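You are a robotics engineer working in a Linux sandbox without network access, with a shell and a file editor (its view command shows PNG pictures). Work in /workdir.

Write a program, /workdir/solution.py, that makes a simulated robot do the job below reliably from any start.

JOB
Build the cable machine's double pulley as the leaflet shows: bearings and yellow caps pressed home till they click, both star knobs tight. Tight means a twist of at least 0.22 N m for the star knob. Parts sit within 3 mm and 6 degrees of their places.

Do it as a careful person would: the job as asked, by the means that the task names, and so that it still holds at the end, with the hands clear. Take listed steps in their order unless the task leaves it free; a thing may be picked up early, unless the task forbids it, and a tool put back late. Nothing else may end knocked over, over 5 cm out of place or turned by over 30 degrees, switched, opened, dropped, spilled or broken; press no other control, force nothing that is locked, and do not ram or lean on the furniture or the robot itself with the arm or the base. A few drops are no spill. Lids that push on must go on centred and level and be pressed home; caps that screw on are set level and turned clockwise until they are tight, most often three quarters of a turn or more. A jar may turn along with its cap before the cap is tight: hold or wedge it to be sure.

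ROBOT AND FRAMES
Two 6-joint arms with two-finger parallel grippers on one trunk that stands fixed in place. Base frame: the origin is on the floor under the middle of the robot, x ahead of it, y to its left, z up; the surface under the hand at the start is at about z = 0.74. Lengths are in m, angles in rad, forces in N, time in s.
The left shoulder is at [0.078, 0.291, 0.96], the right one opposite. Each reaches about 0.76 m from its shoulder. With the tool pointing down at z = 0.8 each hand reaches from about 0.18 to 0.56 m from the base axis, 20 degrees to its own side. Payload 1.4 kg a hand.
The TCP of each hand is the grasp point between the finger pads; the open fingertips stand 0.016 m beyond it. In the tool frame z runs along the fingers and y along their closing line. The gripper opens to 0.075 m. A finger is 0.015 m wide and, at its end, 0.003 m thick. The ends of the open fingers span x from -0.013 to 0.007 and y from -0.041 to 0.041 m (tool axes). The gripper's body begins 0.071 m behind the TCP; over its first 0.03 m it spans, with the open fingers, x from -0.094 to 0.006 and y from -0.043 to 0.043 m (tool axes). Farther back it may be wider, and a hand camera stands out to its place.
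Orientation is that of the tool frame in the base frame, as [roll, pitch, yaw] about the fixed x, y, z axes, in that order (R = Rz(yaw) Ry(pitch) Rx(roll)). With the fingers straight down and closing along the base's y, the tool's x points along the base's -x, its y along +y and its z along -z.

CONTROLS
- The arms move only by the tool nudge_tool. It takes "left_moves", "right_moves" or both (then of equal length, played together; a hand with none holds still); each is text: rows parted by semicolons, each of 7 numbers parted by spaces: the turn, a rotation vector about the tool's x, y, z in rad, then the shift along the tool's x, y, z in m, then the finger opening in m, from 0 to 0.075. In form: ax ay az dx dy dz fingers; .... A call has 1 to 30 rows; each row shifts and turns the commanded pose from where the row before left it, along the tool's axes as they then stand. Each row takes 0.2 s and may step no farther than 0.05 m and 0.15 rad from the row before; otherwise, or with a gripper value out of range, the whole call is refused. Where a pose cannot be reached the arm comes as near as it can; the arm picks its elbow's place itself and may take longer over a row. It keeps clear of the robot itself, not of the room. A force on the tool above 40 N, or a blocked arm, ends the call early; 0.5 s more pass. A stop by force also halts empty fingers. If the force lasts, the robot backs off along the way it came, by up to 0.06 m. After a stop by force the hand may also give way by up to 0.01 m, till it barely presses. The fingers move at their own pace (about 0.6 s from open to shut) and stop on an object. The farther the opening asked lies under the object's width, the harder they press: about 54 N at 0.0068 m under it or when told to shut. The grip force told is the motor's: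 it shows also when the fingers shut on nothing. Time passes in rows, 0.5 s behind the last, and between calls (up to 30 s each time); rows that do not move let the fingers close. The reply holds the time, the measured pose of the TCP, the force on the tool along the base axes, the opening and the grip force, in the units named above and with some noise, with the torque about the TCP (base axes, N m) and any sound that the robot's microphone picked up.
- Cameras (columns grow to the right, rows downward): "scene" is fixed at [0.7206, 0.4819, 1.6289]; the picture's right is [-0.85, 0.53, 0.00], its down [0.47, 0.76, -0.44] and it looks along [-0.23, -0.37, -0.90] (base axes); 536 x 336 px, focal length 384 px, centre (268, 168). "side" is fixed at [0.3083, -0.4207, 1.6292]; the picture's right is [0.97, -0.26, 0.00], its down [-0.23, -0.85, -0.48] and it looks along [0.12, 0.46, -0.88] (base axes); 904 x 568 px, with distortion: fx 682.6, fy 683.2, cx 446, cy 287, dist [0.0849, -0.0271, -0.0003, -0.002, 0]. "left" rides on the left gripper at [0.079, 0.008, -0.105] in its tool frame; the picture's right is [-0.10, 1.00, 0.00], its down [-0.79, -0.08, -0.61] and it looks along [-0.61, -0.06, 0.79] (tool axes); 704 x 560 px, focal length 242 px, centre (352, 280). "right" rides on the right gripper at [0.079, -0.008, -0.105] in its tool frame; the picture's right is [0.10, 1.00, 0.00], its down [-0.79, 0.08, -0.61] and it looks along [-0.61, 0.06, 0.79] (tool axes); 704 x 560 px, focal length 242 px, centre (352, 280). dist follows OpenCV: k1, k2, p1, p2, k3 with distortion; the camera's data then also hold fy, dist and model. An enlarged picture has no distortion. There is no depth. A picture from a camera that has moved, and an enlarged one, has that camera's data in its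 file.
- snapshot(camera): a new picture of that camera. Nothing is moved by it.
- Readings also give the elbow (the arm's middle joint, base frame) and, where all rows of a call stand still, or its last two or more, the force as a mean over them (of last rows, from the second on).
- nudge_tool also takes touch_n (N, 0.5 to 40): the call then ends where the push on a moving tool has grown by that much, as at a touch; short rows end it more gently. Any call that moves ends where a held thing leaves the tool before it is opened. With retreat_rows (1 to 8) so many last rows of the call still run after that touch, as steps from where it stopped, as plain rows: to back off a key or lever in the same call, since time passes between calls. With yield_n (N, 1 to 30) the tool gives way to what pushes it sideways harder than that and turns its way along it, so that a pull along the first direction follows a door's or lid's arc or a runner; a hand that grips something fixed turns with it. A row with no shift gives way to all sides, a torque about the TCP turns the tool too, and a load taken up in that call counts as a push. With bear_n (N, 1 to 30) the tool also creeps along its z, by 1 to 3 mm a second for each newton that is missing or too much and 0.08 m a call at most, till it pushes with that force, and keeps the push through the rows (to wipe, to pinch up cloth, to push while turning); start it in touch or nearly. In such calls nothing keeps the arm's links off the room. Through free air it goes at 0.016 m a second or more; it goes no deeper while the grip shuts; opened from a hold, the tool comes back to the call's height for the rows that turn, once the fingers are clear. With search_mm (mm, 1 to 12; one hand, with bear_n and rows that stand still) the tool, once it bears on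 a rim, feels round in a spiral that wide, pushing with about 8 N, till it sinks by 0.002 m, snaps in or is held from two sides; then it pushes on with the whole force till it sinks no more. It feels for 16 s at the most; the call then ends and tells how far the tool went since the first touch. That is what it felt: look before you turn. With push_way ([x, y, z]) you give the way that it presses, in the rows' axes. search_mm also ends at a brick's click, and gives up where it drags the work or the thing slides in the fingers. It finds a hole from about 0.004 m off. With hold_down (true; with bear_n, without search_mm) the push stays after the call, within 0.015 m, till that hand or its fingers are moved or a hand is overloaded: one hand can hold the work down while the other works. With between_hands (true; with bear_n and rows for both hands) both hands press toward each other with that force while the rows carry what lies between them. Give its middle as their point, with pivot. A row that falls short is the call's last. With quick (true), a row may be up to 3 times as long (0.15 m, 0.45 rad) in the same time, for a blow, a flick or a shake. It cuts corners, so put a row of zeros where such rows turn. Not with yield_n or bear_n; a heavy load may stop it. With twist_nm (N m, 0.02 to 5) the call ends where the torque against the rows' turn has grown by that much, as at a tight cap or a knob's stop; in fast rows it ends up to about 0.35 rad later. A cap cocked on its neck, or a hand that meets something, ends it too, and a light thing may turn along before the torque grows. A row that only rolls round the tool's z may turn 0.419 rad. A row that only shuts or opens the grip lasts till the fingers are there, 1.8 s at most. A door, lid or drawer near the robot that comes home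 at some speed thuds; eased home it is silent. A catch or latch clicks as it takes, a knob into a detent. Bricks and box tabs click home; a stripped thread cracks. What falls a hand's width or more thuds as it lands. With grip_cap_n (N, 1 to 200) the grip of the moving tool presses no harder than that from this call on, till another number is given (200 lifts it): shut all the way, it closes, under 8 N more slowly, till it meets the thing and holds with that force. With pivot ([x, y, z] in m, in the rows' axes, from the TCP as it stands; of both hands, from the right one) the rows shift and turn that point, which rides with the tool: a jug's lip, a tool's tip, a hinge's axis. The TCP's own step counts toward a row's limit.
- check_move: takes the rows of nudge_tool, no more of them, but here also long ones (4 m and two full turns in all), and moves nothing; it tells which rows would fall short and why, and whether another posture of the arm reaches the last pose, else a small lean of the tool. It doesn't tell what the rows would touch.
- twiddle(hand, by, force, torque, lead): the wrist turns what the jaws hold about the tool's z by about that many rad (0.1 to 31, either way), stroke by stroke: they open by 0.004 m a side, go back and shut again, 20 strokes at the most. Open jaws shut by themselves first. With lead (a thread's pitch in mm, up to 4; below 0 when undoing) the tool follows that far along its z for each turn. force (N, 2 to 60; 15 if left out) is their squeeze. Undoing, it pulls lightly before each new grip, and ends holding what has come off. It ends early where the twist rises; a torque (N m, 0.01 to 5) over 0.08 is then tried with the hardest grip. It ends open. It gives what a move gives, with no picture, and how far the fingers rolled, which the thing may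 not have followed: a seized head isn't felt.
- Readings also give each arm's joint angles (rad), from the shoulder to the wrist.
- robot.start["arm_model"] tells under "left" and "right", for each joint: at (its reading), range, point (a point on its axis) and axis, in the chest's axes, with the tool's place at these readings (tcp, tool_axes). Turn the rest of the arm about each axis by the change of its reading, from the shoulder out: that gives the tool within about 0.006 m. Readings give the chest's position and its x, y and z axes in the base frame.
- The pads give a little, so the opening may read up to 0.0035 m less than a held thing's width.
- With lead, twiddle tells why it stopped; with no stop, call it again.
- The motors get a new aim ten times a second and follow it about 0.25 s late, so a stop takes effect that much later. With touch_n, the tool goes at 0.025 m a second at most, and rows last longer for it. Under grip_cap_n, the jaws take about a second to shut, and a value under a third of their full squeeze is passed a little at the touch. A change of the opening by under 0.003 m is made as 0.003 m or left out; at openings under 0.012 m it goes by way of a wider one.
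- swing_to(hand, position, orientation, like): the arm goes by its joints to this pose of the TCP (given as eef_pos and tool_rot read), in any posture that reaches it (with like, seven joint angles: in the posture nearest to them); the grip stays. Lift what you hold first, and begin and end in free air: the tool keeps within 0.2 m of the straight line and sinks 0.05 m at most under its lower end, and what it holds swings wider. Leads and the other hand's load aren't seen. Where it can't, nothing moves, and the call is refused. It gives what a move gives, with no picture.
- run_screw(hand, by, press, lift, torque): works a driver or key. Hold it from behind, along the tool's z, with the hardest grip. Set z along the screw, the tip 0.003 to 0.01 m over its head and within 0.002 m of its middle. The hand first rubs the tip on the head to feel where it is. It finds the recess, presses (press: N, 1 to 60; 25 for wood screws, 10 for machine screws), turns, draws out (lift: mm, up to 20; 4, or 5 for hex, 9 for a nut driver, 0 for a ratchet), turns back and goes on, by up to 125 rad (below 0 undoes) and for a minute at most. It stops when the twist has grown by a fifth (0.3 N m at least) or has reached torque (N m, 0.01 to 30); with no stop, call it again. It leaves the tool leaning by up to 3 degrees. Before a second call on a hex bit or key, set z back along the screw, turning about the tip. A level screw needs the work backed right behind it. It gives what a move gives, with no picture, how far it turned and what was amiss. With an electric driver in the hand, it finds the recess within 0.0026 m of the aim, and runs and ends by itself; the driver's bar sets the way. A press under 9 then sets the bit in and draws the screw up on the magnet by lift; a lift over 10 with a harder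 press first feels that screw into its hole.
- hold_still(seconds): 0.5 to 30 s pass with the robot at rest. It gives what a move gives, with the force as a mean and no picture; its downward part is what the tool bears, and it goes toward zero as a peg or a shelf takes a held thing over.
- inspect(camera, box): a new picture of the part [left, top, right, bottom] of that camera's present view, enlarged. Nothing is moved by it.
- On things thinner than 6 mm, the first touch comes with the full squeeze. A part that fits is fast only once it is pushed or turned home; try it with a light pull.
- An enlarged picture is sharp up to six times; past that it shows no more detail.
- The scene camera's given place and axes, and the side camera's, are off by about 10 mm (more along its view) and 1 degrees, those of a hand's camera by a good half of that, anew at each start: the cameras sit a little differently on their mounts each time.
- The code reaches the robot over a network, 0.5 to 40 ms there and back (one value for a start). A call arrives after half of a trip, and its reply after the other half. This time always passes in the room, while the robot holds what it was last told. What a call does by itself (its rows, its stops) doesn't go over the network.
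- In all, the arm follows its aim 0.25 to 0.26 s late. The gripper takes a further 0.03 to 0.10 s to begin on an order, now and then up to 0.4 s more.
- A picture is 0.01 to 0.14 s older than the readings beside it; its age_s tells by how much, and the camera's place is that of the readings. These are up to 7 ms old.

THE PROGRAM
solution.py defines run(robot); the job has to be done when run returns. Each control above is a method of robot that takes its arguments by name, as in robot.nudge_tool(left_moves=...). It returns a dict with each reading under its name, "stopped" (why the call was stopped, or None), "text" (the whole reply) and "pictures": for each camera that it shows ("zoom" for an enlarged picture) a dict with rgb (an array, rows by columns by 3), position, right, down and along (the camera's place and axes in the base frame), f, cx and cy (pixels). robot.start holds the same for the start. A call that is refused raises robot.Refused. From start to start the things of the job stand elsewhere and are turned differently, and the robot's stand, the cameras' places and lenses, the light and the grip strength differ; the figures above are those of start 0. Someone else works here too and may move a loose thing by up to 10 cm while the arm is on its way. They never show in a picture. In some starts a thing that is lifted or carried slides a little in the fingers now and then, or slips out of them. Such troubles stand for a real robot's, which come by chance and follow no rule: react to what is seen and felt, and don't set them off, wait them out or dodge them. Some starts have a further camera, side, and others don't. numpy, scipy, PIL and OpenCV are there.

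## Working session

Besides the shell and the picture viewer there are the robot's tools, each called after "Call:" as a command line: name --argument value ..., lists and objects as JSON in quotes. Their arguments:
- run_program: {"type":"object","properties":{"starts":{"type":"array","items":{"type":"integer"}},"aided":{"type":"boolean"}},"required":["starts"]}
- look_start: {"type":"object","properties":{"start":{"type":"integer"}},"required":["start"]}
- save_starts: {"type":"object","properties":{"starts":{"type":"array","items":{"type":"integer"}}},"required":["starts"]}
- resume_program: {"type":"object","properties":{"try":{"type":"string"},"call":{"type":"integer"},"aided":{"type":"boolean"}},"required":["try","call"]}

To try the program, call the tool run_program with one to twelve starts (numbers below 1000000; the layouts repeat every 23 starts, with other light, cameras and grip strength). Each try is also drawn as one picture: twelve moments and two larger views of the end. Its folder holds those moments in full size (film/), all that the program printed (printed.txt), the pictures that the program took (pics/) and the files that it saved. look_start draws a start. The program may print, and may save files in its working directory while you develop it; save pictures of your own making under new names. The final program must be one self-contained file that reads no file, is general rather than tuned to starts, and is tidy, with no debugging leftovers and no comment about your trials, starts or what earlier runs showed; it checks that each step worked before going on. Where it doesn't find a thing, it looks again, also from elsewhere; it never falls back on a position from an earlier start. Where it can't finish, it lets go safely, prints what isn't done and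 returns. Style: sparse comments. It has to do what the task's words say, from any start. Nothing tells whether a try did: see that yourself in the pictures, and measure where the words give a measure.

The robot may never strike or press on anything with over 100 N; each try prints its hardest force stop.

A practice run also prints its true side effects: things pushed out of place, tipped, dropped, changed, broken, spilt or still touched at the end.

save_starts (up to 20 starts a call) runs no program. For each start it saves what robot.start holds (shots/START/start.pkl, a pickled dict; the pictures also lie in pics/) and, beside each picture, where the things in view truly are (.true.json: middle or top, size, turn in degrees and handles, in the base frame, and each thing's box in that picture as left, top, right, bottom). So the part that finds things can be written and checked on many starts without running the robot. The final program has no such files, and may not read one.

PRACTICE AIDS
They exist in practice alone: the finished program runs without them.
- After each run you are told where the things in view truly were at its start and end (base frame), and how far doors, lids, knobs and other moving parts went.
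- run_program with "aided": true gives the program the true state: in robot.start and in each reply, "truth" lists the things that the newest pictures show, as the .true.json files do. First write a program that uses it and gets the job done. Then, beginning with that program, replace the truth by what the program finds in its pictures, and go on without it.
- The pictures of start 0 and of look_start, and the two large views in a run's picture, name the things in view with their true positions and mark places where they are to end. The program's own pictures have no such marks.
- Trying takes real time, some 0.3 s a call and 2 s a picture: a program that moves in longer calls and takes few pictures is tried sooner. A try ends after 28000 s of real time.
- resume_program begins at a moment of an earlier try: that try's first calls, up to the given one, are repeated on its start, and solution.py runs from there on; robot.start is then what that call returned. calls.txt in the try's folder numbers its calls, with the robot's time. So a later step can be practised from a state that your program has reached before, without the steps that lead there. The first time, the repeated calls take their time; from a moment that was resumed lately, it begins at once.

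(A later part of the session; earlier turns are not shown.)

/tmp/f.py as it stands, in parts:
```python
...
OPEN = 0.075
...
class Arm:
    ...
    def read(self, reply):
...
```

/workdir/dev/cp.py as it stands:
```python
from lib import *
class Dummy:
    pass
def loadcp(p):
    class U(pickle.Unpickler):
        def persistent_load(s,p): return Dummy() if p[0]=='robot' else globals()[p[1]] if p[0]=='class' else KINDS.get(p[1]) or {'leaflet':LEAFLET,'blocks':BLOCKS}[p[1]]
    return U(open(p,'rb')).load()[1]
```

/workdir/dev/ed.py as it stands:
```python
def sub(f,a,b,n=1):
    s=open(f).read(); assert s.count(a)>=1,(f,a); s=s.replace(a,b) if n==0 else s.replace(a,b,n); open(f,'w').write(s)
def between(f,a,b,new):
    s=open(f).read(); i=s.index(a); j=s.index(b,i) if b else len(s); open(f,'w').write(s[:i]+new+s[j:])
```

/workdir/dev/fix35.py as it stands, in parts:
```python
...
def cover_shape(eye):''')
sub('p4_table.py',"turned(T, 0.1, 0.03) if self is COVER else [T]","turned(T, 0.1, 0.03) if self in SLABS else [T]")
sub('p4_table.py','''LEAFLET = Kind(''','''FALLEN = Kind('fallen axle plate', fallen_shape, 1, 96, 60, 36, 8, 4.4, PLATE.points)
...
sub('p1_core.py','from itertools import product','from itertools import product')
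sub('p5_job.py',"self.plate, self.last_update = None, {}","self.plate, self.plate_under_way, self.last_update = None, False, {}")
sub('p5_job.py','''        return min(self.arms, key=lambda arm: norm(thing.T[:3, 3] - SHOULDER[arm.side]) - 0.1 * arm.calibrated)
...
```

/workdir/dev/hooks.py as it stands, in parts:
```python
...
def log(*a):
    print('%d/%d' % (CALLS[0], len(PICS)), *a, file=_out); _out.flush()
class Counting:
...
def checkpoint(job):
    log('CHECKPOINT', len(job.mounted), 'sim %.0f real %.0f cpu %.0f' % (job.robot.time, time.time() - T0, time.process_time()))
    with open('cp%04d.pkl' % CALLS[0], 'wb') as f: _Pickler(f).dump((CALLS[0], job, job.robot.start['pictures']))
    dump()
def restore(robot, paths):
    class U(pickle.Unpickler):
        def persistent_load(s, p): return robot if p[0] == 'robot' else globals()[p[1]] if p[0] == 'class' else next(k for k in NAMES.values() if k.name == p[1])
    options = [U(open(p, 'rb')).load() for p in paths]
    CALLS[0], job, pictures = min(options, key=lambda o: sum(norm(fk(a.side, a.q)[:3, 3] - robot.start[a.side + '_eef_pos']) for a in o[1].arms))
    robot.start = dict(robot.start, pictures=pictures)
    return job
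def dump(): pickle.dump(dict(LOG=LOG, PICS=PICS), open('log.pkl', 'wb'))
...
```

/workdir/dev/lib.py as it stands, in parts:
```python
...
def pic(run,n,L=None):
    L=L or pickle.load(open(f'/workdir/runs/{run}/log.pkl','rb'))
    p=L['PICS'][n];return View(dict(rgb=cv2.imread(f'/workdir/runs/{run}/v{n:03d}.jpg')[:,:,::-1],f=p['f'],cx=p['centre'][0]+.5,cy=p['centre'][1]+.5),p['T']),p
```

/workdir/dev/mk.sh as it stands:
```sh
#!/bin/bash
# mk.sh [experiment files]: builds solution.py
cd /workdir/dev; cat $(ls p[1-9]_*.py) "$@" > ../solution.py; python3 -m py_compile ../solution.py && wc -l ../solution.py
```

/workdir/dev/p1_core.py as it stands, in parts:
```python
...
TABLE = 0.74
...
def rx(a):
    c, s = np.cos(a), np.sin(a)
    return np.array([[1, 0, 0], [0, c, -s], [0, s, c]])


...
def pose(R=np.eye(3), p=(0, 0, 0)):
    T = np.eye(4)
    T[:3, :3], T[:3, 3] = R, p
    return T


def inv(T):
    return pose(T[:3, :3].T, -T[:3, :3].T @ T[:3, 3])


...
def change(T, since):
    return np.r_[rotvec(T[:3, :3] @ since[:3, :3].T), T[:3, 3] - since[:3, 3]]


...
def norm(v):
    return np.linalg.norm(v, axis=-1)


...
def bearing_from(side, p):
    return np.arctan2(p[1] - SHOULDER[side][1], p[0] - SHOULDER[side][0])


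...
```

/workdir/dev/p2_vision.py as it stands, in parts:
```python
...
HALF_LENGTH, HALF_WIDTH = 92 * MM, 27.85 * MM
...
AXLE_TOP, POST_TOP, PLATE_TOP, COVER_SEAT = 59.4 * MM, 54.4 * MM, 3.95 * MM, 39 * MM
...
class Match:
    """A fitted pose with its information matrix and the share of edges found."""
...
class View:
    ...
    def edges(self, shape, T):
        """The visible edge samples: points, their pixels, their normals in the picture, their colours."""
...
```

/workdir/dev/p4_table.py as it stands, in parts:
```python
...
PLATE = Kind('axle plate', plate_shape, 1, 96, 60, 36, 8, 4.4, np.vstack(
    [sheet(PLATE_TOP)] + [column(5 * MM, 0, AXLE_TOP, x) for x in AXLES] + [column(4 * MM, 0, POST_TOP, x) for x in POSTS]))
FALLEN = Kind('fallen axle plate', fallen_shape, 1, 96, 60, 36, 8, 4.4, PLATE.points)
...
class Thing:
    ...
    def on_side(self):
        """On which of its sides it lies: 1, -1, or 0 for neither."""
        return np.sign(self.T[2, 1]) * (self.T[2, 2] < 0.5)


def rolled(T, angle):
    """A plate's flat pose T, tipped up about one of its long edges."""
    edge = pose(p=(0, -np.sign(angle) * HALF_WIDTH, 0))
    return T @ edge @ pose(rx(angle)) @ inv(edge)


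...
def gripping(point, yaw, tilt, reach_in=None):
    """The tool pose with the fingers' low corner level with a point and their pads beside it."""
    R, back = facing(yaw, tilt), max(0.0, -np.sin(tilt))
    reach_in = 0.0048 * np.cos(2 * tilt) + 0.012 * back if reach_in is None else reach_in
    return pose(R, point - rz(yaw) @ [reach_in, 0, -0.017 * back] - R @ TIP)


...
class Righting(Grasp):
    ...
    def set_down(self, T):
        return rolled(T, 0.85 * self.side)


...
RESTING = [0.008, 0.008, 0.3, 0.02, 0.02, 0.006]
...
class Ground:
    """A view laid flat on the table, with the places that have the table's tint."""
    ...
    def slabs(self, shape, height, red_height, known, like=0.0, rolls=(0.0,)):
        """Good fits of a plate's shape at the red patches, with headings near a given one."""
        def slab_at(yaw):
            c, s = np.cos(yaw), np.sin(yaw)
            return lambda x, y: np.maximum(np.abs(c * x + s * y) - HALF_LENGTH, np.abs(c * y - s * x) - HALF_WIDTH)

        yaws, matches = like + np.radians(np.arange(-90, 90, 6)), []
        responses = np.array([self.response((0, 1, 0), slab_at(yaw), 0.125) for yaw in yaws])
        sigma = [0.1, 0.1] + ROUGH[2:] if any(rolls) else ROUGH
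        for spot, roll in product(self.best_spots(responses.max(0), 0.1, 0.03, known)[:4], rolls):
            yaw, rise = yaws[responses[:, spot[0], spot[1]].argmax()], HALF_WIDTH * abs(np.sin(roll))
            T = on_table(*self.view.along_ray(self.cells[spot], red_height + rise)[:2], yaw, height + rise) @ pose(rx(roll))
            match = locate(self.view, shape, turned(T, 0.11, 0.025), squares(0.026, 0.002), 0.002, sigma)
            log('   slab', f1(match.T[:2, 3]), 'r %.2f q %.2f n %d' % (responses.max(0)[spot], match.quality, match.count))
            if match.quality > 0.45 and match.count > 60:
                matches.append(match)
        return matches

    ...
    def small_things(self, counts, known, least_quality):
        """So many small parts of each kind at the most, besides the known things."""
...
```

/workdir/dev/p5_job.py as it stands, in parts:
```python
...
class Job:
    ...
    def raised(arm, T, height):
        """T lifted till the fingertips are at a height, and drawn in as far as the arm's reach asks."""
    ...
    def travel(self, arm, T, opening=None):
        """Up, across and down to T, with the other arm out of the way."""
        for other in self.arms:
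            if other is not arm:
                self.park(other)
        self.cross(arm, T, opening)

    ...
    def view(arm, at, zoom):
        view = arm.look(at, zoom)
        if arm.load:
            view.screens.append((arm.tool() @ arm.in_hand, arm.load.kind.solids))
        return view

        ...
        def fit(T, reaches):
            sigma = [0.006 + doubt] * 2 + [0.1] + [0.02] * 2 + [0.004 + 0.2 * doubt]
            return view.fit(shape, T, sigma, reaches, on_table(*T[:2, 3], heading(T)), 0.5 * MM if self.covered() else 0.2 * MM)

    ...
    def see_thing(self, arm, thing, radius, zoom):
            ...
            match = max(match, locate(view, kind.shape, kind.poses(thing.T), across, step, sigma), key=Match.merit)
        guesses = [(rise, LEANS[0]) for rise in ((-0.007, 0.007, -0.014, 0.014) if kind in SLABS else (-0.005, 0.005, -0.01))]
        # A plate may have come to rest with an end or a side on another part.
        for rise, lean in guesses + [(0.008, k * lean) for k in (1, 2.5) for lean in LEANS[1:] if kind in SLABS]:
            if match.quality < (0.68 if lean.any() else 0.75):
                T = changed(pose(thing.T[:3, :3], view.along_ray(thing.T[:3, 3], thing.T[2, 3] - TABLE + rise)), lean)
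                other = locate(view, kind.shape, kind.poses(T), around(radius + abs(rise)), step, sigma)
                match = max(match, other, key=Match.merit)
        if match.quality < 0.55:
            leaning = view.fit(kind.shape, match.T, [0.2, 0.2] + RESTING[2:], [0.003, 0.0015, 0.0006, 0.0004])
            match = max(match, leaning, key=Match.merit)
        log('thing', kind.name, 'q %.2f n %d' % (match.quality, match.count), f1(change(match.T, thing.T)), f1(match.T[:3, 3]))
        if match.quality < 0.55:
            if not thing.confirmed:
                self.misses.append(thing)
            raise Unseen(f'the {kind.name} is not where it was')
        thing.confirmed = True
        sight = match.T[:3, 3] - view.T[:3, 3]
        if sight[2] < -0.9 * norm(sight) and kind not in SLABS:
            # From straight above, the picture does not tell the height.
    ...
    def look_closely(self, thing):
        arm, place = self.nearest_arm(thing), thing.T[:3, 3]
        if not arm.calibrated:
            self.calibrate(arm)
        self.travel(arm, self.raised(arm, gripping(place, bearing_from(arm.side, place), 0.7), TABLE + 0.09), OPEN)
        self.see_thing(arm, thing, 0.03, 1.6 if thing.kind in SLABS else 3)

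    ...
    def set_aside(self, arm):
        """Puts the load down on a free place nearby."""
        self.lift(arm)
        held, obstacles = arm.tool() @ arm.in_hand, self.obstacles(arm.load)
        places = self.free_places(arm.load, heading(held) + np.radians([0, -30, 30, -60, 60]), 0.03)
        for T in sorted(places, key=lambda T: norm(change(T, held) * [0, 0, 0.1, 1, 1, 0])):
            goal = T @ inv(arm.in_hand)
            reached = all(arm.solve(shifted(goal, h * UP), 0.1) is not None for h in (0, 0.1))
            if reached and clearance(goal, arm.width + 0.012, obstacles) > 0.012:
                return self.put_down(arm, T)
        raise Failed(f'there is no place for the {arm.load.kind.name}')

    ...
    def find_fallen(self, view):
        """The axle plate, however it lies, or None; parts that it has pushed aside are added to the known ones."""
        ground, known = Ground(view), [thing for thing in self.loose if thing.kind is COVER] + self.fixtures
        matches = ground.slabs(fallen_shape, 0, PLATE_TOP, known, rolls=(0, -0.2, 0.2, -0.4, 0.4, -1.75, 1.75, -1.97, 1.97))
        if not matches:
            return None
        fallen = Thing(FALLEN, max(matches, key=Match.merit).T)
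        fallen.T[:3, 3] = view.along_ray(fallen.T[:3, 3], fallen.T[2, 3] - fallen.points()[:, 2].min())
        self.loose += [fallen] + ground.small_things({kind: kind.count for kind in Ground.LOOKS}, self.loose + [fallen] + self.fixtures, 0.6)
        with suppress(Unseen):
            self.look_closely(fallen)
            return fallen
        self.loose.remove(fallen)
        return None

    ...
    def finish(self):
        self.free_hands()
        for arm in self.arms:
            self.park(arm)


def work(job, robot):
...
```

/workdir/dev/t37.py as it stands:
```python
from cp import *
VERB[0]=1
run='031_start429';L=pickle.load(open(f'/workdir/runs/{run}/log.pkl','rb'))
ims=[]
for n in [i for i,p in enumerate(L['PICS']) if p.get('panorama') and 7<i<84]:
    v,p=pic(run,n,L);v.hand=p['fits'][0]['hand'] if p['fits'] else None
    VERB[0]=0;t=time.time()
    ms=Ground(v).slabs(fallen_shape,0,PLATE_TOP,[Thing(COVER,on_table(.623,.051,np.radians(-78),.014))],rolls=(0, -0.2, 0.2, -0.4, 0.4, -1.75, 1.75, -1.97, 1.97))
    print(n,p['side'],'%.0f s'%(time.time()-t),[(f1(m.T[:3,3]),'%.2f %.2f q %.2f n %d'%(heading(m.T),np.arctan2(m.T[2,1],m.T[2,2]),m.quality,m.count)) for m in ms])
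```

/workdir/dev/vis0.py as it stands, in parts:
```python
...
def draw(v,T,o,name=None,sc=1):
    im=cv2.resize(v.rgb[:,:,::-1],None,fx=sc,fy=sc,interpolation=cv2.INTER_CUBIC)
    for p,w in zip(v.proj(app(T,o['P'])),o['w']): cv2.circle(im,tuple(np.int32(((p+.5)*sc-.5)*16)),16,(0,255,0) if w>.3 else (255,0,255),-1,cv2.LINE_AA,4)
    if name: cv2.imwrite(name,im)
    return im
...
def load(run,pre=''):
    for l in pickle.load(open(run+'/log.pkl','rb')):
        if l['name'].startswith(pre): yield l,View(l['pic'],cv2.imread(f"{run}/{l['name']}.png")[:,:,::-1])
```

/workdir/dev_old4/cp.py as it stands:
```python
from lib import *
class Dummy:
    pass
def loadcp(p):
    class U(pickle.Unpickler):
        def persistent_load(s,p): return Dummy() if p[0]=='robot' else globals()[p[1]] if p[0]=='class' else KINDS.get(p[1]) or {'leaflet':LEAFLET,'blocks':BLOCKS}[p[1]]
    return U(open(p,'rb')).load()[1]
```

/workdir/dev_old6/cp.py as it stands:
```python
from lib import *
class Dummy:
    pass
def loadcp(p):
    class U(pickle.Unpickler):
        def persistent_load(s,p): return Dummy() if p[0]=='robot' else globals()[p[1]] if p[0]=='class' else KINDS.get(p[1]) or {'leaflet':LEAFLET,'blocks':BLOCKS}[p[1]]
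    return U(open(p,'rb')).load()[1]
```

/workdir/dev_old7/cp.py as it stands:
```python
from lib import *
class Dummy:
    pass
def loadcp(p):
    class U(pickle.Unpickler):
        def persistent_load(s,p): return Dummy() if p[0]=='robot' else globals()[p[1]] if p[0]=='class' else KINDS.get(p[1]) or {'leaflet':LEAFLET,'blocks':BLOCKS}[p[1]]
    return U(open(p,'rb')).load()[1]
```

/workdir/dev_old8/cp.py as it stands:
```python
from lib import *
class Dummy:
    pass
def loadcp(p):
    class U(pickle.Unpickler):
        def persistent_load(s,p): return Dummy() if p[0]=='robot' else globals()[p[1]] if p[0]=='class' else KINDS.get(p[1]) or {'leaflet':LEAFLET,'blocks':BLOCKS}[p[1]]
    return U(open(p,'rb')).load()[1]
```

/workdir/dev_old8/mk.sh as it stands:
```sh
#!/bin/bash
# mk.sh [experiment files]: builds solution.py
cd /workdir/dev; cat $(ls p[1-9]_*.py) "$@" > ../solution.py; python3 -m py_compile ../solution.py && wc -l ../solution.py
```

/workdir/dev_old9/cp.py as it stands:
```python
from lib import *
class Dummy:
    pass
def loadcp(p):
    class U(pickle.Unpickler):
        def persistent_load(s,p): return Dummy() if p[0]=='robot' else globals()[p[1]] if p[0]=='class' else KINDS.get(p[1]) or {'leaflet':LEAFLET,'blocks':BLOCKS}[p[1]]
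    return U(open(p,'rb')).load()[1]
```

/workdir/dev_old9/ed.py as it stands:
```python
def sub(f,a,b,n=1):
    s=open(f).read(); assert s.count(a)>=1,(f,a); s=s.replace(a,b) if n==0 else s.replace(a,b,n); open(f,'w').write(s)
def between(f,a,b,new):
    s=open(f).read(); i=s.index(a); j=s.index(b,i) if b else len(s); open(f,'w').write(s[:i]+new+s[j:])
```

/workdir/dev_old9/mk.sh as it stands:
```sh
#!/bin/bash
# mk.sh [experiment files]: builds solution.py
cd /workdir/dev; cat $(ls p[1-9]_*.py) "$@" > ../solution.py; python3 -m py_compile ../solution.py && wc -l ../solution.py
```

```bash
cd /workdir/dev; python3 - <<'E'
from ed import *
sub('p4_table.py',"""            yaw, rise = yaws[responses[:, spot[0], spot[1]].argmax()], HALF_WIDTH * abs(np.sin(roll))
""","""            yaw, rise = yaws[responses[:, spot[0], spot[1]].argmax()], -np.min(PLATE.points @ rx(roll)[2])
""")
sub('p5_job.py',"""        matches = ground.slabs(fallen_shape, 0, PLATE_TOP, known, rolls=(0, -0.2, 0.2, -0.4, 0.4, -1.75, 1.75, -1.97, 1.97))
""","""        rolls = np.unique(np.outer((-1, 1), (0, 0.2, 0.4, 1.65, 1.97, 2.12, 2.3)))
        matches = ground.slabs(fallen_shape, 0, PLATE_TOP, known, rolls=rolls)
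""")
sub('p5_job.py',"""        self.loose += [fallen] + ground.small_things({kind: kind.count for kind in Ground.LOOKS}, self.loose + [fallen] + self.fixtures, 0.6)
""","""        self.loose.append(fallen)
        self.loose += ground.small_things({kind: kind.count for kind in Ground.LOOKS}, self.loose + self.fixtures, 0.6)
""")
sub('t37.py','(0, -0.2, 0.2, -0.4, 0.4, -1.75, 1.75, -1.97, 1.97)','np.unique(np.outer((-1, 1), (0, 0.2, 0.4, 1.65, 1.97, 2.12, 2.3)))')
E
python3 t37.py; sed -n 1,200p ../runs/031_start429/out.txt | grep -v cand | head -40
cat > e9.py <<'E'
UNTIL=3
def run(robot):
  robot=Counting(robot)
  try:
    _m=Job.mount
    def m(s,*a):
        if len(s.mounted)>=UNTIL: s.finish();raise KeyError('enough')
        _m(s,*a)
    Job.mount=m
    job=Job(robot)
    _b=Job.build
    def b(s):
        if sum(s.setbacks.values())>3: s.finish();raise KeyError('too many')
        _b(s)
    Job.build=b
    _r=Job.right_plate
    def r(s):
        checkpoint(s);_r(s)
    Job.right_plate=r
    work(job,robot)
  except Exception:
    log('CRASH',traceback.format_exc()[-1200:]);print('CRASH')
  finally: dump()
E
```

```text
8 scene 33 s [('[345.9 57.3 778.7]', '-1.21 2.03 q 0.52 n 195'), ('[342.8 58.7 771.4]', '-1.21 2.17 q 0.59 n 212'), ('[337.2 56.0 782.4]', '-1.21 2.35 q 0.77 n 256')]
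16 right 17 s []
38 left 21 s [('[338.3 65.7 774.9]', '-1.22 2.20 q 0.54 n 195'), ('[335.4 64.4 777.9]', '-1.22 2.30 q 0.68 n 233')]
46 right 12 s []
68 left 14 s [('[330.0 53.4 768.5]', '-1.22 2.20 q 0.47 n 147'), ('[326.9 57.7 775.2]', '-1.22 2.27 q 0.56 n 162')]
76 right 7 s []
13/1    slab [622.4 68.7] r 0.76 q 0.39 n 181
13/1    slab [519.8 -13.8] r 0.58 q 0.81 n 372
13/1    slab [752.6 -137.4] r 0.31 q 0.28 n 126
13/1    slab [748.9 -69.7] r 0.26 q 0.24 n 108
17/3 plate right q 0.84 n 369 [-3.8 -12.7 30.7 -1.7 -10.5 3.8]
20/4 plate right q 0.88 n 388 [6.8 11.9 1.8 -1.3 -2.8 -0.7]
23/5 plate right q 0.83 n 314 [0.9 -0.6 2.8 0.2 0.5 0.1]
26/6 plate right q 0.87 n 377 [-2.5 -1.4 -3.9 0.1 -0.4 0.3]
26/6 scene [-8.5 -4.3 -7.0 -0.8 -18.7 0.1]
26/6    slab [622.3 49.6] r 0.77 q 0.89 n 236
26/6    slab [742.9 -165.6] r 0.31 q 0.20 n 50
26/6    slab [744.8 -84.2] r 0.26 q 0.18 n 47
26/6    slab [576.5 -24.9] r 0.22 q 0.21 n 56
26/6    leaflet [-0.7 -1.0 1365.6 101.3 -85.4 -17.7] q 0.97 n 107
26/6 SURVEY 0 {}
26/6 stations 1794 [np.float64(4.87), np.float64(5.06), np.float64(5.06), np.float64(5.21), np.float64(5.26)] now inf
26/6 PICK axle plate right yaw 63 tilt 20 [518.9 -32.5 740.2]
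29/7 plate right q 0.87 n 334 [1.7 0.7 0.8 0.1 0.3 -0.8]
31/8 plate right q 0.88 n 257 [0.6 -1.5 -3.5 0.6 -0.4 0.5]
36/8 short [-0.6]
36/8 at [3.8 -2.3 35.4]
38/8 grip w 7.4 f 45
38/8 PUT axle plate [290.0 -25.0 740.0] -1.3089969389957472
40/8    ! stopped in row 12 (right hand): the held thing left the tool; the commanded pose is now the measured one
40/8 FAILED stopped in row 12 (right hand): the held thing left the tool; the commanded pose is now the measured one ['set_up', 'carry', 'put_down', 'travel', 'cross', 'follow', '_logged', 'play']
51/9    slab [622.7 49.8] r 0.71 q 0.38 n 176
51/9    slab [351.4 64.1] r 0.55 q 0.28 n 130
51/9    slab [702.9 13.0] r 0.21 q 0.19 n 89
51/9    slab [697.8 -137.2] r 0.12 q 0.21 n 98
54/10 plate right q 0.22 n 93 [-74.4 11.5 31.6 67.7 55.8 -10.6]
57/11 plate right q 0.20 n 71 [3.1 -0.8 -50.8 80.6 -73.7 16.2]
60/12 plate right q 0.20 n 53 [-31.9 -10.9 261.2 67.1 61.7 -11.5]
63/13 plate right q 0.23 n 93 [-40.3 31.1 84.6 71.4 60.8 -13.3]
66/14 plate right q 0.23 n 100 [-57.3 -12.9 42.9 79.0 58.6 -17.5]
69/15 plate right q 0.22 n 96 [-33.8 30.3 107.0 66.0 67.3 -11.4]
72/16 plate right q 0.24 n 96 [10.5 -2.8 -36.4 78.1 -20.4 18.7]
78/17    slab [638.8 49.7] r 0.61 q 0.26 n 97
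78/17    slab [368.2 87.5] r 0.21 q 0.15 n 67
81/18 plate right q 0.24 n 106 [-12.9 12.7 135.0 66.0 59.1 -10.4]
84/19 plate right q 0.20 n 75 [1.5 0.6 -52.7 85.5 -73.6 14.4]
```

```bash
cd /workdir/dev; ./mk.sh hooks.py e9.py
```

```text
2329 ../solution.py
```

Call:
run_program --starts '[429]'

```text
start 429: the program ran to its end; ended at 278 s after 175 calls; force stops 0; side effects: none; picture: runs/035_start429/film.png
truly, at the start (base frame, m): axle plate middle [0.518, -0.033, 0.77], turned -87.0 degrees; axle spacer middle [0.37, 0.188, 0.744], turned -41.0 degrees; axle spacer middle [0.455, -0.211, 0.744], turned -51.0 degrees; cable sheave middle [0.347, 0.065, 0.749], turned -95.0 degrees; axle spacer middle [0.352, 0.272, 0.744], turned 6.0 degrees; axle spacer middle [0.493, 0.097, 0.744], turned -127.0 degrees; cable sheave middle [0.556, 0.197, 0.749], turned 177.0 degrees; guard sleeve middle [0.451, -0.253, 0.757], turned -41.0 degrees; guard sleeve middle [0.556, -0.188, 0.757], turned -22.0 degrees; guard sleeve middle [0.37, -0.325, 0.757], turned 125.0 degrees; cover plate middle [0.623, 0.051, 0.756], turned -78.0 degrees; ball bearing middle [0.667, -0.137, 0.744], turned 84.0 degrees; star knob middle [0.368, -0.024, 0.752], turned 106.0 degrees; ball bearing middle [0.471, 0.249, 0.744], turned -55.0 degrees; star knob middle [0.526, -0.306, 0.752], turned -47.0 degrees; post cap middle [0.622, -0.315, 0.747], turned -122.0 degrees
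truly, at the end (base frame, m): axle plate middle [0.288, -0.054, 0.77], turned -90.0 degrees; axle spacer middle [0.288, -0.013, 0.749], turned -116.0 degrees; axle spacer middle [0.455, -0.211, 0.744], turned -51.0 degrees; cable sheave middle [0.347, 0.065, 0.749], turned -95.0 degrees; axle spacer middle [0.288, -0.096, 0.749], turned -83.0 degrees; axle spacer middle [0.493, 0.097, 0.744], turned -127.0 degrees; cable sheave middle [0.287, -0.013, 0.762], turned 103.0 degrees; guard sleeve middle [0.451, -0.253, 0.757], turned -41.0 degrees; guard sleeve middle [0.556, -0.188, 0.757], turned -22.0 degrees; guard sleeve middle [0.37, -0.325, 0.757], turned 125.0 degrees; cover plate middle [0.623, 0.051, 0.756], turned -78.0 degrees; ball bearing middle [0.667, -0.137, 0.744], turned 84.0 degrees; star knob middle [0.368, -0.024, 0.752], turned 106.0 degrees; ball bearing middle [0.471, 0.249, 0.744], turned -55.0 degrees; star knob middle [0.526, -0.306, 0.752], turned -47.0 degrees; post cap middle [0.622, -0.315, 0.747], turned -122.0 degrees
CRASH
```

```bash
cd /workdir/runs/035_start429; grep -v cand out.txt | head -70
```

```text
13/1    slab [622.4 68.7] r 0.76 q 0.39 n 180
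13/1    slab [519.8 -13.8] r 0.58 q 0.80 n 371
13/1    slab [752.6 -137.4] r 0.31 q 0.28 n 127
13/1    slab [748.7 -69.7] r 0.26 q 0.24 n 108
17/3 plate right q 0.84 n 370 [-5.8 -13.9 28.8 -0.8 -11.8 4.1]
20/4 plate right q 0.89 n 385 [7.8 11.8 3.5 -2.0 -1.2 -0.4]
23/5 plate right q 0.79 n 301 [4.0 -0.4 2.1 0.5 0.6 -0.2]
26/6 plate right q 0.87 n 379 [-1.7 -0.4 -5.9 0.3 -1.2 0.3]
26/6 scene [-8.4 -4.3 -5.7 -0.8 -18.9 0.1]
26/6    slab [622.2 49.5] r 0.77 q 0.89 n 236
26/6    slab [743.1 -165.4] r 0.31 q 0.15 n 38
26/6    slab [745.8 -82.0] r 0.26 q 0.21 n 55
26/6    slab [576.5 -25.0] r 0.22 q 0.21 n 56
26/6    leaflet [-0.6 -1.0 1365.7 101.4 -85.3 -17.7] q 0.97 n 107
26/6 SURVEY 0 {}
26/6 stations 1787 [np.float64(5.06), np.float64(5.06), np.float64(5.21), np.float64(5.26), np.float64(5.26)] now inf
26/6 PICK axle plate right yaw 63 tilt 20 [519.0 -33.0 740.1]
29/7 plate right q 0.82 n 299 [0.2 -0.2 3.7 0.1 1.2 -0.5]
31/8 plate right q 0.87 n 256 [0.2 -1.7 -1.2 0.2 0.0 0.2]
35/8 short [1.2]
36/8 short [0.1]
36/8 at [4.2 -2.3 36.1]
38/8 grip w 7.4 f 59
38/8 PUT axle plate [290.0 -50.0 740.0] -1.5707963267948968
43/8 down [287.3 -51.4 740.9] w 7.4
47/9 plate right q 0.82 n 275 [8.4 2.0 3.0 0.1 0.3 0.4]
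47/9 CHECKPOINT 0 sim 82 real 76 cpu 19
47/9 PICK spacer left yaw -15 tilt 20 [369.8 190.0 740.0]
53/11 plate left q 0.87 n 393 [20.8 13.7 -19.5 1.3 9.4 -6.4]
56/12 plate left q 0.81 n 336 [-0.6 0.4 0.8 -0.6 -0.9 1.5]
59/13 plate left q 0.83 n 367 [2.1 1.8 -3.1 -0.8 -0.4 -0.3]
62/14 plate left q 0.90 n 397 [-3.4 -2.9 1.0 -0.9 -1.1 0.7]
65/15 thing spacer q 0.96 n 93 [0.5 0.5 -0.5 -0.4 -0.4 -0.9] [369.4 189.6 739.1]
67/16 thing spacer q 0.96 n 94 [1.6 2.0 37.4 0.7 -0.3 -0.1] [370.2 189.3 738.9]
74/16 short [0.8]
74/16 at [-3.1 1.8 0.7]
76/16 grip w 17.7 f 52
78/17 load spacer q 0.75 n 60 [-2.0 10.8 0.7 -0.1 0.1 0.0] w 17.7
78/17 THREAD spacer -0.041 cost 0.22 yaw 0 [3.1 0.1 17.9] [-359.9 1.4 -933.0]
80/18 plate left q 0.84 n 278 [5.8 1.1 2.4 1.0 0.9 -0.4]
81/19 load spacer q 0.87 n 71 [-6.2 -4.3 2.2 0.3 0.1 -0.5] w 17.7
81/19 post q 0.73 n 44 [0.1 0.0 0.0]
83/20 plate left q 0.92 n 305 [0.0 -1.5 1.3 0.1 0.0 0.1]
87/20 aligned [0.0 0.0 -0.4] [0.1 0.4 -0.7 3.7] [1.4 0.7 2.8]
88/20 dipped [0.5 -0.5 -0.9]
89/20 felt [-0.5 -1.9 -6.4] [ 1.1 -0.9  0.6]
90/20 sunk [-0.1 -1.0 39.8] [-1.   0.5 -0.4]
91/20 sunk [0.9 -0.9 18.9] [ 0.2 -0.8 -0.6]
92/20 sunk [0.8 -0.6 1.3] [ 0.5 -0.7  1.9]
96/21 plate left q 0.89 n 356 [0.4 0.2 -4.6 -1.3 -0.9 0.0]
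96/21 mounted spacer q 0.75 n 44 [0.0 0.4 1.3] [-0.9 -0.4 1000.0]
96/21 CHECKPOINT 1 sim 160 real 137 cpu 23
96/21 PICK spacer left yaw 0 tilt 20 [352.3 274.6 740.0]
99/22 thing spacer q 0.94 n 91 [0.6 0.5 -0.0 -1.2 0.1 -0.8] [351.1 274.8 739.2]
101/23 thing spacer q 0.95 n 92 [1.2 1.9 -8.0 0.6 -1.5 0.0] [351.7 273.2 739.2]
105/23 short [0.6]
105/23 at [-2.7 -0.1 0.6]
107/23 grip w 17.7 f 52
109/24 load spacer q 0.72 n 58 [-10.0 12.5 3.9 -0.1 0.1 0.0] w 17.7
109/24 THREAD spacer 0.041 cost 0.18 yaw 0 [3.8 0.1 17.7] [-361.5 -8.1 -932.3]
111/25 plate left q 0.92 n 191 [-1.0 0.3 3.4 1.4 0.6 0.6]
112/26 load spacer q 0.88 n 71 [-3.0 -0.2 1.3 0.2 0.1 -0.4] w 17.7
112/26 post q 0.90 n 54 [0.1 0.0 0.0]
114/27 plate left q 0.94 n 173 [0.8 -0.4 0.8 0.1 0.1 -0.2]
118/28 plate left q 0.95 n 191 [-0.6 -0.3 -1.6 -0.7 -0.4 0.2]
124/28 aligned [0.0 0.0 -0.4] [-0.2 -0.2 0.3 1.7] [0.5 0.6 1.8]
125/28 dipped [-1.5 -0.4 -4.6]
126/28 sunk [0.3 -0.3 45.1] [-1.1  1.3 -0.2]
127/28 sunk [0.7 -1.0 25.6] [-0.3  0.5  0.3]
128/28 sunk [1.0 -1.1 4.4] [-0.2  1.9 -0.1]
```

```bash
cd /workdir/dev; ls ../runs/035_start429/cp*; sed -n 38,44p ../runs/031_start429/calls.txt | cut -c1-150; cat > e10.py <<'E'
UNTIL=1
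def run(robot):
  start=robot.hold_still(seconds=.5)
  robot=Counting(robot);robot.start=start
  try:
    job=restore(robot,['/workdir/runs/035_start429/cp0047.pkl'])
    for arm in job.arms:
        arm.read(start);arm.aim=arm.q.copy();arm.aim_known=False;arm.opening=OPEN if arm.side=='left' else 0.0
    job.plate_under_way=True
    _m=Job.mount
    def m(s,*a):
        if len(s.mounted)>=UNTIL: s.finish();raise KeyError('enough')
        _m(s,*a)
    Job.mount=m
    _b=Job.build
    def b(s):
        if sum(s.setbacks.values())>2: s.finish();raise KeyError('too many')
        _b(s)
    Job.build=b
    _r=Job.carry
    def r(s,*a):
        checkpoint(s);return _r(s,*a)
    Job.carry=r
    work(job,robot)
  except Exception:
    log('CRASH',traceback.format_exc()[-1200:]);print('CRASH')
  finally: dump()
E
./mk.sh hooks.py e10.py
```

```text
../runs/035_start429/cp0047.pkl
../runs/035_start429/cp0096.pkl
../runs/035_start429/cp0133.pkl
../runs/035_start429/cp0172.pkl
38 62.7 s nudge_tool
39 65.6 s nudge_tool
40 69.2 s nudge_tool
41 70.0 s swing_to
42 76.3 s nudge_tool
43 76.4 s inspect
44 76.4 s inspect
2333 ../solution.py
```

Call:
resume_program --try "031_start429" --call 40

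```text
start 429: the program ran to its end; ended at 70 s after 1 calls; force stops 0; side effects: none; picture: runs/036_start429/film.png
truly, at the start (base frame, m): axle plate middle [0.518, -0.033, 0.77], turned -87.0 degrees; axle spacer middle [0.37, 0.188, 0.744], turned -41.0 degrees; axle spacer middle [0.455, -0.211, 0.744], turned -51.0 degrees; cable sheave middle [0.347, 0.065, 0.749], turned -95.0 degrees; axle spacer middle [0.352, 0.272, 0.744], turned 6.0 degrees; axle spacer middle [0.493, 0.097, 0.744], turned -127.0 degrees; cable sheave middle [0.556, 0.197, 0.749], turned 177.0 degrees; guard sleeve middle [0.451, -0.253, 0.757], turned -41.0 degrees; guard sleeve middle [0.556, -0.188, 0.757], turned -22.0 degrees; guard sleeve middle [0.37, -0.325, 0.757], turned 125.0 degrees; cover plate middle [0.623, 0.051, 0.756], turned -78.0 degrees; ball bearing middle [0.667, -0.137, 0.744], turned 84.0 degrees; star knob middle [0.368, -0.024, 0.752], turned 106.0 degrees; ball bearing middle [0.471, 0.249, 0.744], turned -55.0 degrees; star knob middle [0.526, -0.306, 0.752], turned -47.0 degrees; post cap middle [0.622, -0.315, 0.747], turned -122.0 degrees
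truly, at the end (base frame, m): axle plate middle [0.319, 0.047, 0.763], turned -69.0 degrees; axle spacer middle [0.37, 0.188, 0.744], turned -41.0 degrees; axle spacer middle [0.455, -0.211, 0.744], turned -51.0 degrees; cable sheave middle [0.349, 0.104, 0.749], turned -93.0 degrees; axle spacer middle [0.352, 0.272, 0.744], turned 6.0 degrees; axle spacer middle [0.493, 0.097, 0.744], turned -127.0 degrees; cable sheave middle [0.556, 0.197, 0.749], turned 177.0 degrees; guard sleeve middle [0.451, -0.253, 0.757], turned -41.0 degrees; guard sleeve middle [0.556, -0.188, 0.757], turned -22.0 degrees; guard sleeve middle [0.37, -0.325, 0.757], turned 125.0 degrees; cover plate middle [0.623, 0.051, 0.756], turned -78.0 degrees; ball bearing middle [0.667, -0.137, 0.744], turned 84.0 degrees; star knob middle [0.442, 0.066, 0.752], turned 133.0 degrees; ball bearing middle [0.471, 0.249, 0.744], turned -55.0 degrees; star knob middle [0.526, -0.306, 0.752], turned -47.0 degrees; post cap middle [0.622, -0.315, 0.747], turned -122.0 degrees
CRASH
```

```bash
cd /workdir/runs/036_start429; grep -v cand out.txt | head -70; cd /workdir/dev; grep -n "base64\|b64" *.py | grep -v "^final_out" | cut -c1-160 | head
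```

```text
0/0 CRASH Traceback (most recent call last):
  File "solution.py", line 2312, in run
    job=restore(robot,['/workdir/runs/035_start429/cp0047.pkl'])
  File "solution.py", line 2295, in restore
    options = [U(open(p, 'rb')).load() for p in paths]
               ~~~~~~~~~~~~~~~~~~~~~^^
  File "solution.py", line 2294, in persistent_load
    def persistent_load(s, p): return robot if p[0] == 'robot' else globals()[p[1]] if p[0] == 'class' else next(k for k in NAMES.values() if k.name == p[1])
                                                                                                            ~~~~^^^^^^^^^^^^^^^^^^^^^^^^^^^^^^^^^^^^^^^^^^^^^
StopIteration

hooks.py:4:import pickle, time, sys, re, base64, traceback
```

```bash
cd /workdir/dev; sed -i "s/next(k for k in NAMES.values() if k.name == p\[1\])/next(k for k in [*NAMES.values(), LEAFLET, BLOCKS, FALLEN] if k.name == p[1])/" hooks.py; sed -i "s/'blocks':BLOCKS}/'blocks':BLOCKS,FALLEN.name:FALLEN}/" cp.py; ./mk.sh hooks.py e10.py
```

```text
2333 ../solution.py
```

Call:
resume_program --try "031_start429" --call 40

```text
start 429: the program ran to its end; ended at 323 s after 123 calls; force stops 0; side effects: none; picture: runs/037_start429/film.png
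truly, at the start (base frame, m): axle plate middle [0.518, -0.033, 0.77], turned -87.0 degrees; axle spacer middle [0.37, 0.188, 0.744], turned -41.0 degrees; axle spacer middle [0.455, -0.211, 0.744], turned -51.0 degrees; cable sheave middle [0.347, 0.065, 0.749], turned -95.0 degrees; axle spacer middle [0.352, 0.272, 0.744], turned 6.0 degrees; axle spacer middle [0.493, 0.097, 0.744], turned -127.0 degrees; cable sheave middle [0.556, 0.197, 0.749], turned 177.0 degrees; guard sleeve middle [0.451, -0.253, 0.757], turned -41.0 degrees; guard sleeve middle [0.556, -0.188, 0.757], turned -22.0 degrees; guard sleeve middle [0.37, -0.325, 0.757], turned 125.0 degrees; cover plate middle [0.623, 0.051, 0.756], turned -78.0 degrees; ball bearing middle [0.667, -0.137, 0.744], turned 84.0 degrees; star knob middle [0.368, -0.024, 0.752], turned 106.0 degrees; ball bearing middle [0.471, 0.249, 0.744], turned -55.0 degrees; star knob middle [0.526, -0.306, 0.752], turned -47.0 degrees; post cap middle [0.622, -0.315, 0.747], turned -122.0 degrees
truly, at the end (base frame, m): axle plate middle [0.289, 0.004, 0.77], turned -75.0 degrees; axle spacer middle [0.3, -0.036, 0.749], turned -101.0 degrees; axle spacer middle [0.455, -0.211, 0.744], turned -51.0 degrees; cable sheave middle [0.349, 0.104, 0.749], turned -93.0 degrees; axle spacer middle [0.352, 0.272, 0.744], turned 6.0 degrees; axle spacer middle [0.493, 0.097, 0.744], turned -127.0 degrees; cable sheave middle [0.556, 0.197, 0.749], turned 177.0 degrees; guard sleeve middle [0.451, -0.253, 0.757], turned -41.0 degrees; guard sleeve middle [0.556, -0.188, 0.757], turned -22.0 degrees; guard sleeve middle [0.37, -0.325, 0.757], turned 125.0 degrees; cover plate middle [0.623, 0.051, 0.756], turned -78.0 degrees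; ball bearing middle [0.667, -0.137, 0.744], turned 84.0 degrees; star knob middle [0.442, 0.066, 0.752], turned 133.0 degrees; ball bearing middle [0.471, 0.249, 0.744], turned -55.0 degrees; star knob middle [0.526, -0.306, 0.752], turned -47.0 degrees; post cap middle [0.622, -0.315, 0.747], turned -122.0 degrees
CRASH
```

```bash
cd /workdir/runs/037_start429; grep -v "cand\|slab" out.txt | head -70
```

```text
61/2 thing fallen axle plate q 0.51 n 183 [-19.4 60.9 -6.2 10.0 5.4 5.9] [347.0 60.1 791.3]
70/4 thing fallen axle plate q 0.56 n 192 [-9.5 5.7 -11.3 1.6 4.7 0.5] [340.3 57.6 784.3]
70/4 CHECKPOINT 0 sim 141 real 109 cpu 55
70/4 PICK fallen axle plate right yaw 111 tilt 30 [340.3 57.6 784.3]
73/5 thing fallen axle plate q 0.71 n 252 [10.0 -11.2 -0.8 -0.6 1.2 1.9] [339.7 58.8 786.2]
75/6 thing fallen axle plate q 0.76 n 265 [1.5 -0.0 -2.3 0.1 -0.3 -0.1] [339.8 58.5 786.1]
79/6 short [0.3]
79/6 at [2.1 12.0 1.6]
81/6 grip w 4.8 f 58
81/6 PUT fallen axle plate [256.8 104.7 760.9] -2.0943951023931957
86/6 down [258.3 106.6 765.8] w 4.8
105/9 plate left q 0.76 n 341 [30.3 21.2 -12.7 0.2 11.0 -2.6]
108/10 plate left q 0.83 n 362 [-6.0 -3.8 -0.8 -0.3 -1.2 0.1]
111/11 plate left q 0.82 n 360 [0.5 1.0 1.9 0.7 -0.2 -0.1]
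114/12 plate left q 0.86 n 373 [3.7 2.3 1.2 -1.3 -1.1 0.8]
114/12 SURVEY 0 {}
114/12 stations 2085 [np.float64(4.41), np.float64(4.59), np.float64(4.66), np.float64(4.66), np.float64(4.66)] now inf
114/12 CHECKPOINT 0 sim 219 real 185 cpu 75
114/12 PICK axle plate left yaw -105 tilt 20 [269.5 94.7 740.5]
117/13 plate left q 0.83 n 275 [0.5 -2.5 -0.2 1.2 1.3 -0.4]
119/14 plate left q 0.87 n 269 [-0.3 -1.5 -1.2 -0.1 -0.5 0.4]
123/14 short [-0.7]
123/14 at [3.8 1.7 35.3]
125/14 grip w 7.5 f 27
125/14 PUT axle plate [290.0 0.0 740.0] 1.8325957145940461
129/14 down [287.2 2.0 741.8] w 7.5
133/15 plate left q 0.90 n 293 [-2.4 3.3 3.5 1.0 0.2 1.5]
133/15 CHECKPOINT 0 sim 267 real 219 cpu 75
133/15 PICK spacer left yaw -15 tilt 20 [369.8 190.0 740.0]
136/16 thing spacer q 0.95 n 93 [0.2 0.4 0.4 -0.2 -1.9 -0.5] [369.6 188.1 739.5]
138/17 thing spacer q 0.97 n 95 [0.8 1.8 -13.4 -0.2 -1.6 -0.1] [369.4 186.5 739.4]
143/17 short [0.1]
143/17 at [-3.6 0.2 0.1]
145/17 grip w 17.7 f 51
147/18 load spacer q 0.75 n 59 [-4.0 12.0 1.7 -0.1 0.1 0.5] w 17.7
147/18 THREAD spacer -0.041 cost 0.11 yaw 180 [2.8 0.1 17.8] [-354.1 -0.4 -935.2]
149/19 plate left q 0.88 n 195 [-0.1 -0.3 -0.8 -0.6 -0.7 -0.1]
150/20 load spacer q 0.85 n 69 [-0.9 -4.3 0.0 0.0 0.0 -0.1] w 17.7
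150/20 post q 0.92 n 55 [-0.1 -0.1 0.0]
152/21 plate left q 0.93 n 171 [0.6 -1.4 0.1 -0.2 0.0 -0.1]
157/22 plate left q 0.94 n 189 [-0.8 -0.0 -0.6 -0.2 -0.2 0.2]
157/22 aligned [0.0 0.0 -0.4] [-0.0 -0.2 1.0 0.3] [-0.4 -0.3 1.1]
158/22 dipped [1.0 0.1 -3.1]
159/22 felt [1.5 0.6 -6.7] [ 0.6  0.4 -0.2]
160/22 sunk [-0.1 0.4 41.8] [ 0.3 -0.1 -0.3]
161/22 sunk [0.1 -0.1 21.9] [ 0.2  0.1 -0.2]
162/22 sunk [-0.0 -0.1 2.9] [ 0.7  0.6 -0.2]
163/22 sunk [-0.2 -0.1 0.7] [1.1 1.7 2.6]
167/23 plate left q 0.92 n 230 [0.6 0.0 1.2 0.3 0.2 0.2]
167/23 mounted spacer q 0.79 n 49 [0.0 -0.6 1.3] [-1.2 1.2 1000.0]
167/23 CHECKPOINT 1 sim 316 real 264 cpu 76
169/23 CRASH Traceback (most recent call last):
  File "solution.py", line 2330, in run
    work(job,robot)
    ~~~~^^^^^^^^^^^
  File "solution.py", line 2218, in work
    job.build()
    ~~~~~~~~~^^
  File "solution.py", line 2324, in b
    _b(s)
    ~~^^^
  File "solution.py", line 2207, in build
    self.mount(*step)
    ~~~~~~~~~~^^^^^^^
  File "solution.py", line 2318, in m
    if len(s.mounted)>=UNTIL: s.finish();raise KeyError('enough')
                                         ^^^^^^^^^^^^^^^^^^^^^^^^
KeyError: 'enough'
```

```bash
cd /workdir/dev; cat > t39.py <<'E'
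from cp import *
run='037_start429';L=pickle.load(open(f'/workdir/runs/{run}/log.pkl','rb'))
ims=[]
for n in (1,3,4):
    v,p=pic(run,n,L);v.hand=p['fits'][0]['hand']
    f=max(p['fits'],key=lambda f:f['quality'])
    print([round(g['quality'],2) for g in p['fits']])
    im=draw(v,fallen_shape,f['T'],crop=True);ims.append(cv2.resize(im,(520,520)))
cv2.imwrite('/tmp/a.png',np.hstack(ims))
E
python3 t39.py; grep "slab" ../runs/037_start429/out.txt | awk '$8>0.42' | head -20
```

```text
[np.float64(0.4), np.float64(0.45), np.float64(0.3), np.float64(0.26), np.float64(0.28), np.float64(0.32), np.float64(0.32), np.float64(0.34), np.float64(0.51), np.float64(0.27), np.float64(0.3), np.float64(0.32), np.float64(0.23), np.float64(0.23), np.float64(0.35), np.float64(0.26), np.float64(0.21), np.float64(0.46), np.float64(0.5)]
[np.float64(0.56), np.float64(0.56), np.float64(0.34), np.float64(0.49), np.float64(0.3), np.float64(0.33), np.float64(0.27), np.float64(0.27), np.float64(0.49), np.float64(0.31), np.float64(0.35), np.float64(0.34), np.float64(0.21), np.float64(0.21), np.float64(0.28), np.float64(0.26), np.float64(0.27), np.float64(0.48)]
[np.float64(0.71), np.float64(0.71), np.float64(0.44), np.float64(0.71), np.float64(0.47), np.float64(0.35)]
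58/1    slab [345.4 57.0] r 0.54 q 0.54 n 200
58/1    slab [343.2 56.9] r 0.54 q 0.57 n 206
58/1    slab [337.2 55.0] r 0.54 q 0.73 n 243
67/3    slab [340.8 57.9] r 0.21 q 0.61 n 236
101/7    slab [269.2 97.5] r 0.43 q 0.84 n 389
114/12    slab [622.2 49.5] r 0.77 q 0.89 n 236
```

View /tmp/a.png

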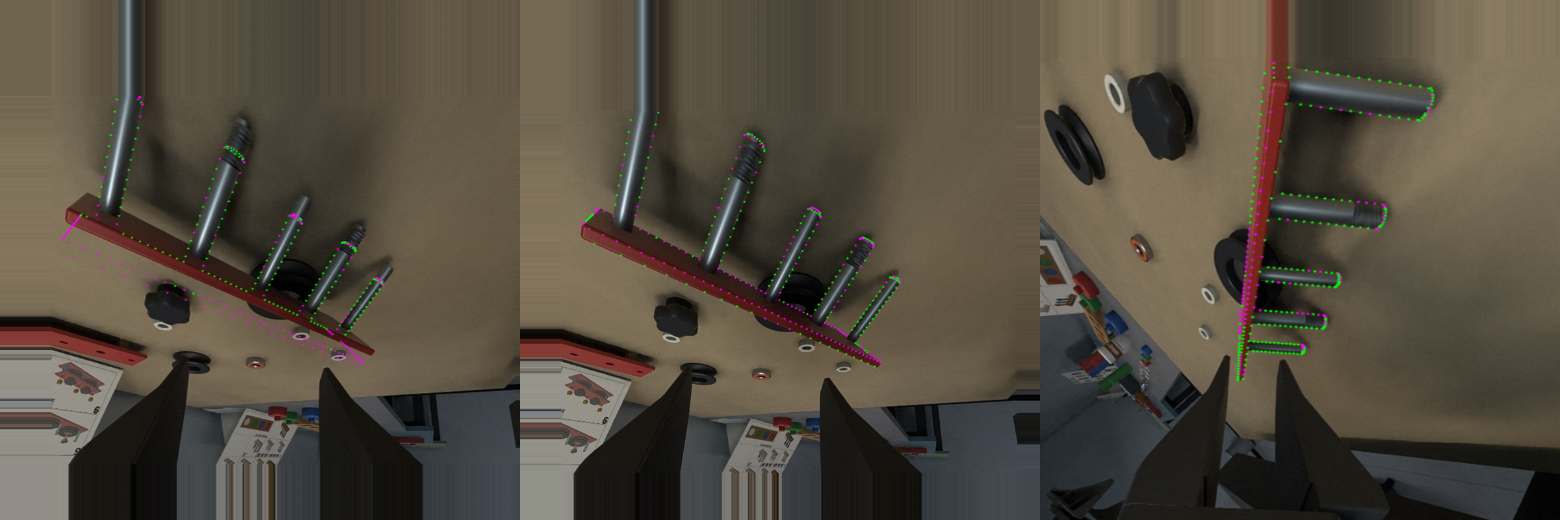

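```bash
cd /workdir/dev; python3 - <<'E'
from ed import *
sub('p5_job.py',"""        if match.quality < 0.55:
            leaning = view.fit(kind.shape, match.T, [0.2, 0.2] + RESTING[2:], [0.003, 0.0015, 0.0006, 0.0004])
            match = max(match, leaning, key=Match.merit)
""","""        if match.quality < 0.55:
            leaning = [view.fit(kind.shape, T, [0.2, 0.2] + RESTING[2:], [0.003, 0.0015, 0.0006, 0.0004]) for T in (match.T, thing.T)]
            match = max(match, *leaning, key=Match.merit)
""")
sub('p5_job.py',"""        self.travel(arm, self.raised(arm, gripping(place, bearing_from(arm.side, place), 0.7), TABLE + 0.09), OPEN)
""","""        height = TABLE + (0.15 if thing.kind is FALLEN else 0.09)
        self.travel(arm, self.raised(arm, gripping(place, bearing_from(arm.side, place), 0.7), height), OPEN)
""")
sub('p4_table.py',"""        return np.sign(self.T[2, 1]) * (self.T[2, 2] < 0.5)


def rolled(T, angle):
    \"\"\"A plate's flat pose T, tipped up about one of its long edges.\"\"\"
    edge = pose(p=(0, -np.sign(angle) * HALF_WIDTH, 0))
    return T @ edge @ pose(rx(angle)) @ inv(edge)
""","""        return np.sign(self.T[2, 1]) * (self.T[2, 2] < 0.5)

    def tipped(self, T):
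        \"\"\"The pose T; for a plate taken from its side, tipped up about a long edge, from where it settles flat.\"\"\"
        edge = pose(p=(0, -self.on_side() * HALF_WIDTH, 0))
        return T @ edge @ pose(rx(0.85 * self.on_side())) @ inv(edge)
""")
sub('p4_table.py',"return rolled(T, 0.85 * self.side)","return self.thing.tipped(T)")
sub('p5_job.py',"""        for T in sorted(places, key=lambda T: norm(change(T, held) * [0, 0, 0.1, 1, 1, 0])):
""","""        for T in map(arm.load.tipped, sorted(places, key=lambda T: norm(change(T, held) * [0, 0, 0.1, 1, 1, 0]))):
""")
E
./mk.sh hooks.py e10.py
```

```text
2333 ../solution.py
```

Call:
resume_program --try "031_start429" --call 40

```text
start 429: the program ran to its end; ended at 257 s after 93 calls; force stops 0; side effects: none; picture: runs/038_start429/film.png
truly, at the start (base frame, m): axle plate middle [0.518, -0.033, 0.77], turned -87.0 degrees; axle spacer middle [0.37, 0.188, 0.744], turned -41.0 degrees; axle spacer middle [0.455, -0.211, 0.744], turned -51.0 degrees; cable sheave middle [0.347, 0.065, 0.749], turned -95.0 degrees; axle spacer middle [0.352, 0.272, 0.744], turned 6.0 degrees; axle spacer middle [0.493, 0.097, 0.744], turned -127.0 degrees; cable sheave middle [0.556, 0.197, 0.749], turned 177.0 degrees; guard sleeve middle [0.451, -0.253, 0.757], turned -41.0 degrees; guard sleeve middle [0.556, -0.188, 0.757], turned -22.0 degrees; guard sleeve middle [0.37, -0.325, 0.757], turned 125.0 degrees; cover plate middle [0.623, 0.051, 0.756], turned -78.0 degrees; ball bearing middle [0.667, -0.137, 0.744], turned 84.0 degrees; star knob middle [0.368, -0.024, 0.752], turned 106.0 degrees; ball bearing middle [0.471, 0.249, 0.744], turned -55.0 degrees; star knob middle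 [0.526, -0.306, 0.752], turned -47.0 degrees; post cap middle [0.622, -0.315, 0.747], turned -122.0 degrees
truly, at the end (base frame, m): axle plate middle [0.246, 0.072, 0.77], turned -90.0 degrees; axle spacer middle [0.246, 0.113, 0.749], turned -116.0 degrees; axle spacer middle [0.455, -0.211, 0.744], turned -51.0 degrees; cable sheave middle [0.349, 0.104, 0.749], turned -93.0 degrees; axle spacer middle [0.352, 0.272, 0.744], turned 6.0 degrees; axle spacer middle [0.493, 0.097, 0.744], turned -127.0 degrees; cable sheave middle [0.556, 0.197, 0.749], turned 177.0 degrees; guard sleeve middle [0.451, -0.253, 0.757], turned -41.0 degrees; guard sleeve middle [0.556, -0.188, 0.757], turned -22.0 degrees; guard sleeve middle [0.37, -0.325, 0.757], turned 125.0 degrees; cover plate middle [0.623, 0.051, 0.756], turned -78.0 degrees; ball bearing middle [0.667, -0.137, 0.744], turned 84.0 degrees; star knob middle [0.442, 0.066, 0.752], turned 133.0 degrees; ball bearing middle [0.471, 0.249, 0.744], turned -55.0 degrees; star knob middle [0.526, -0.306, 0.752], turned -47.0 degrees; post cap middle [0.622, -0.315, 0.747], turned -122.0 degrees
CRASH
```

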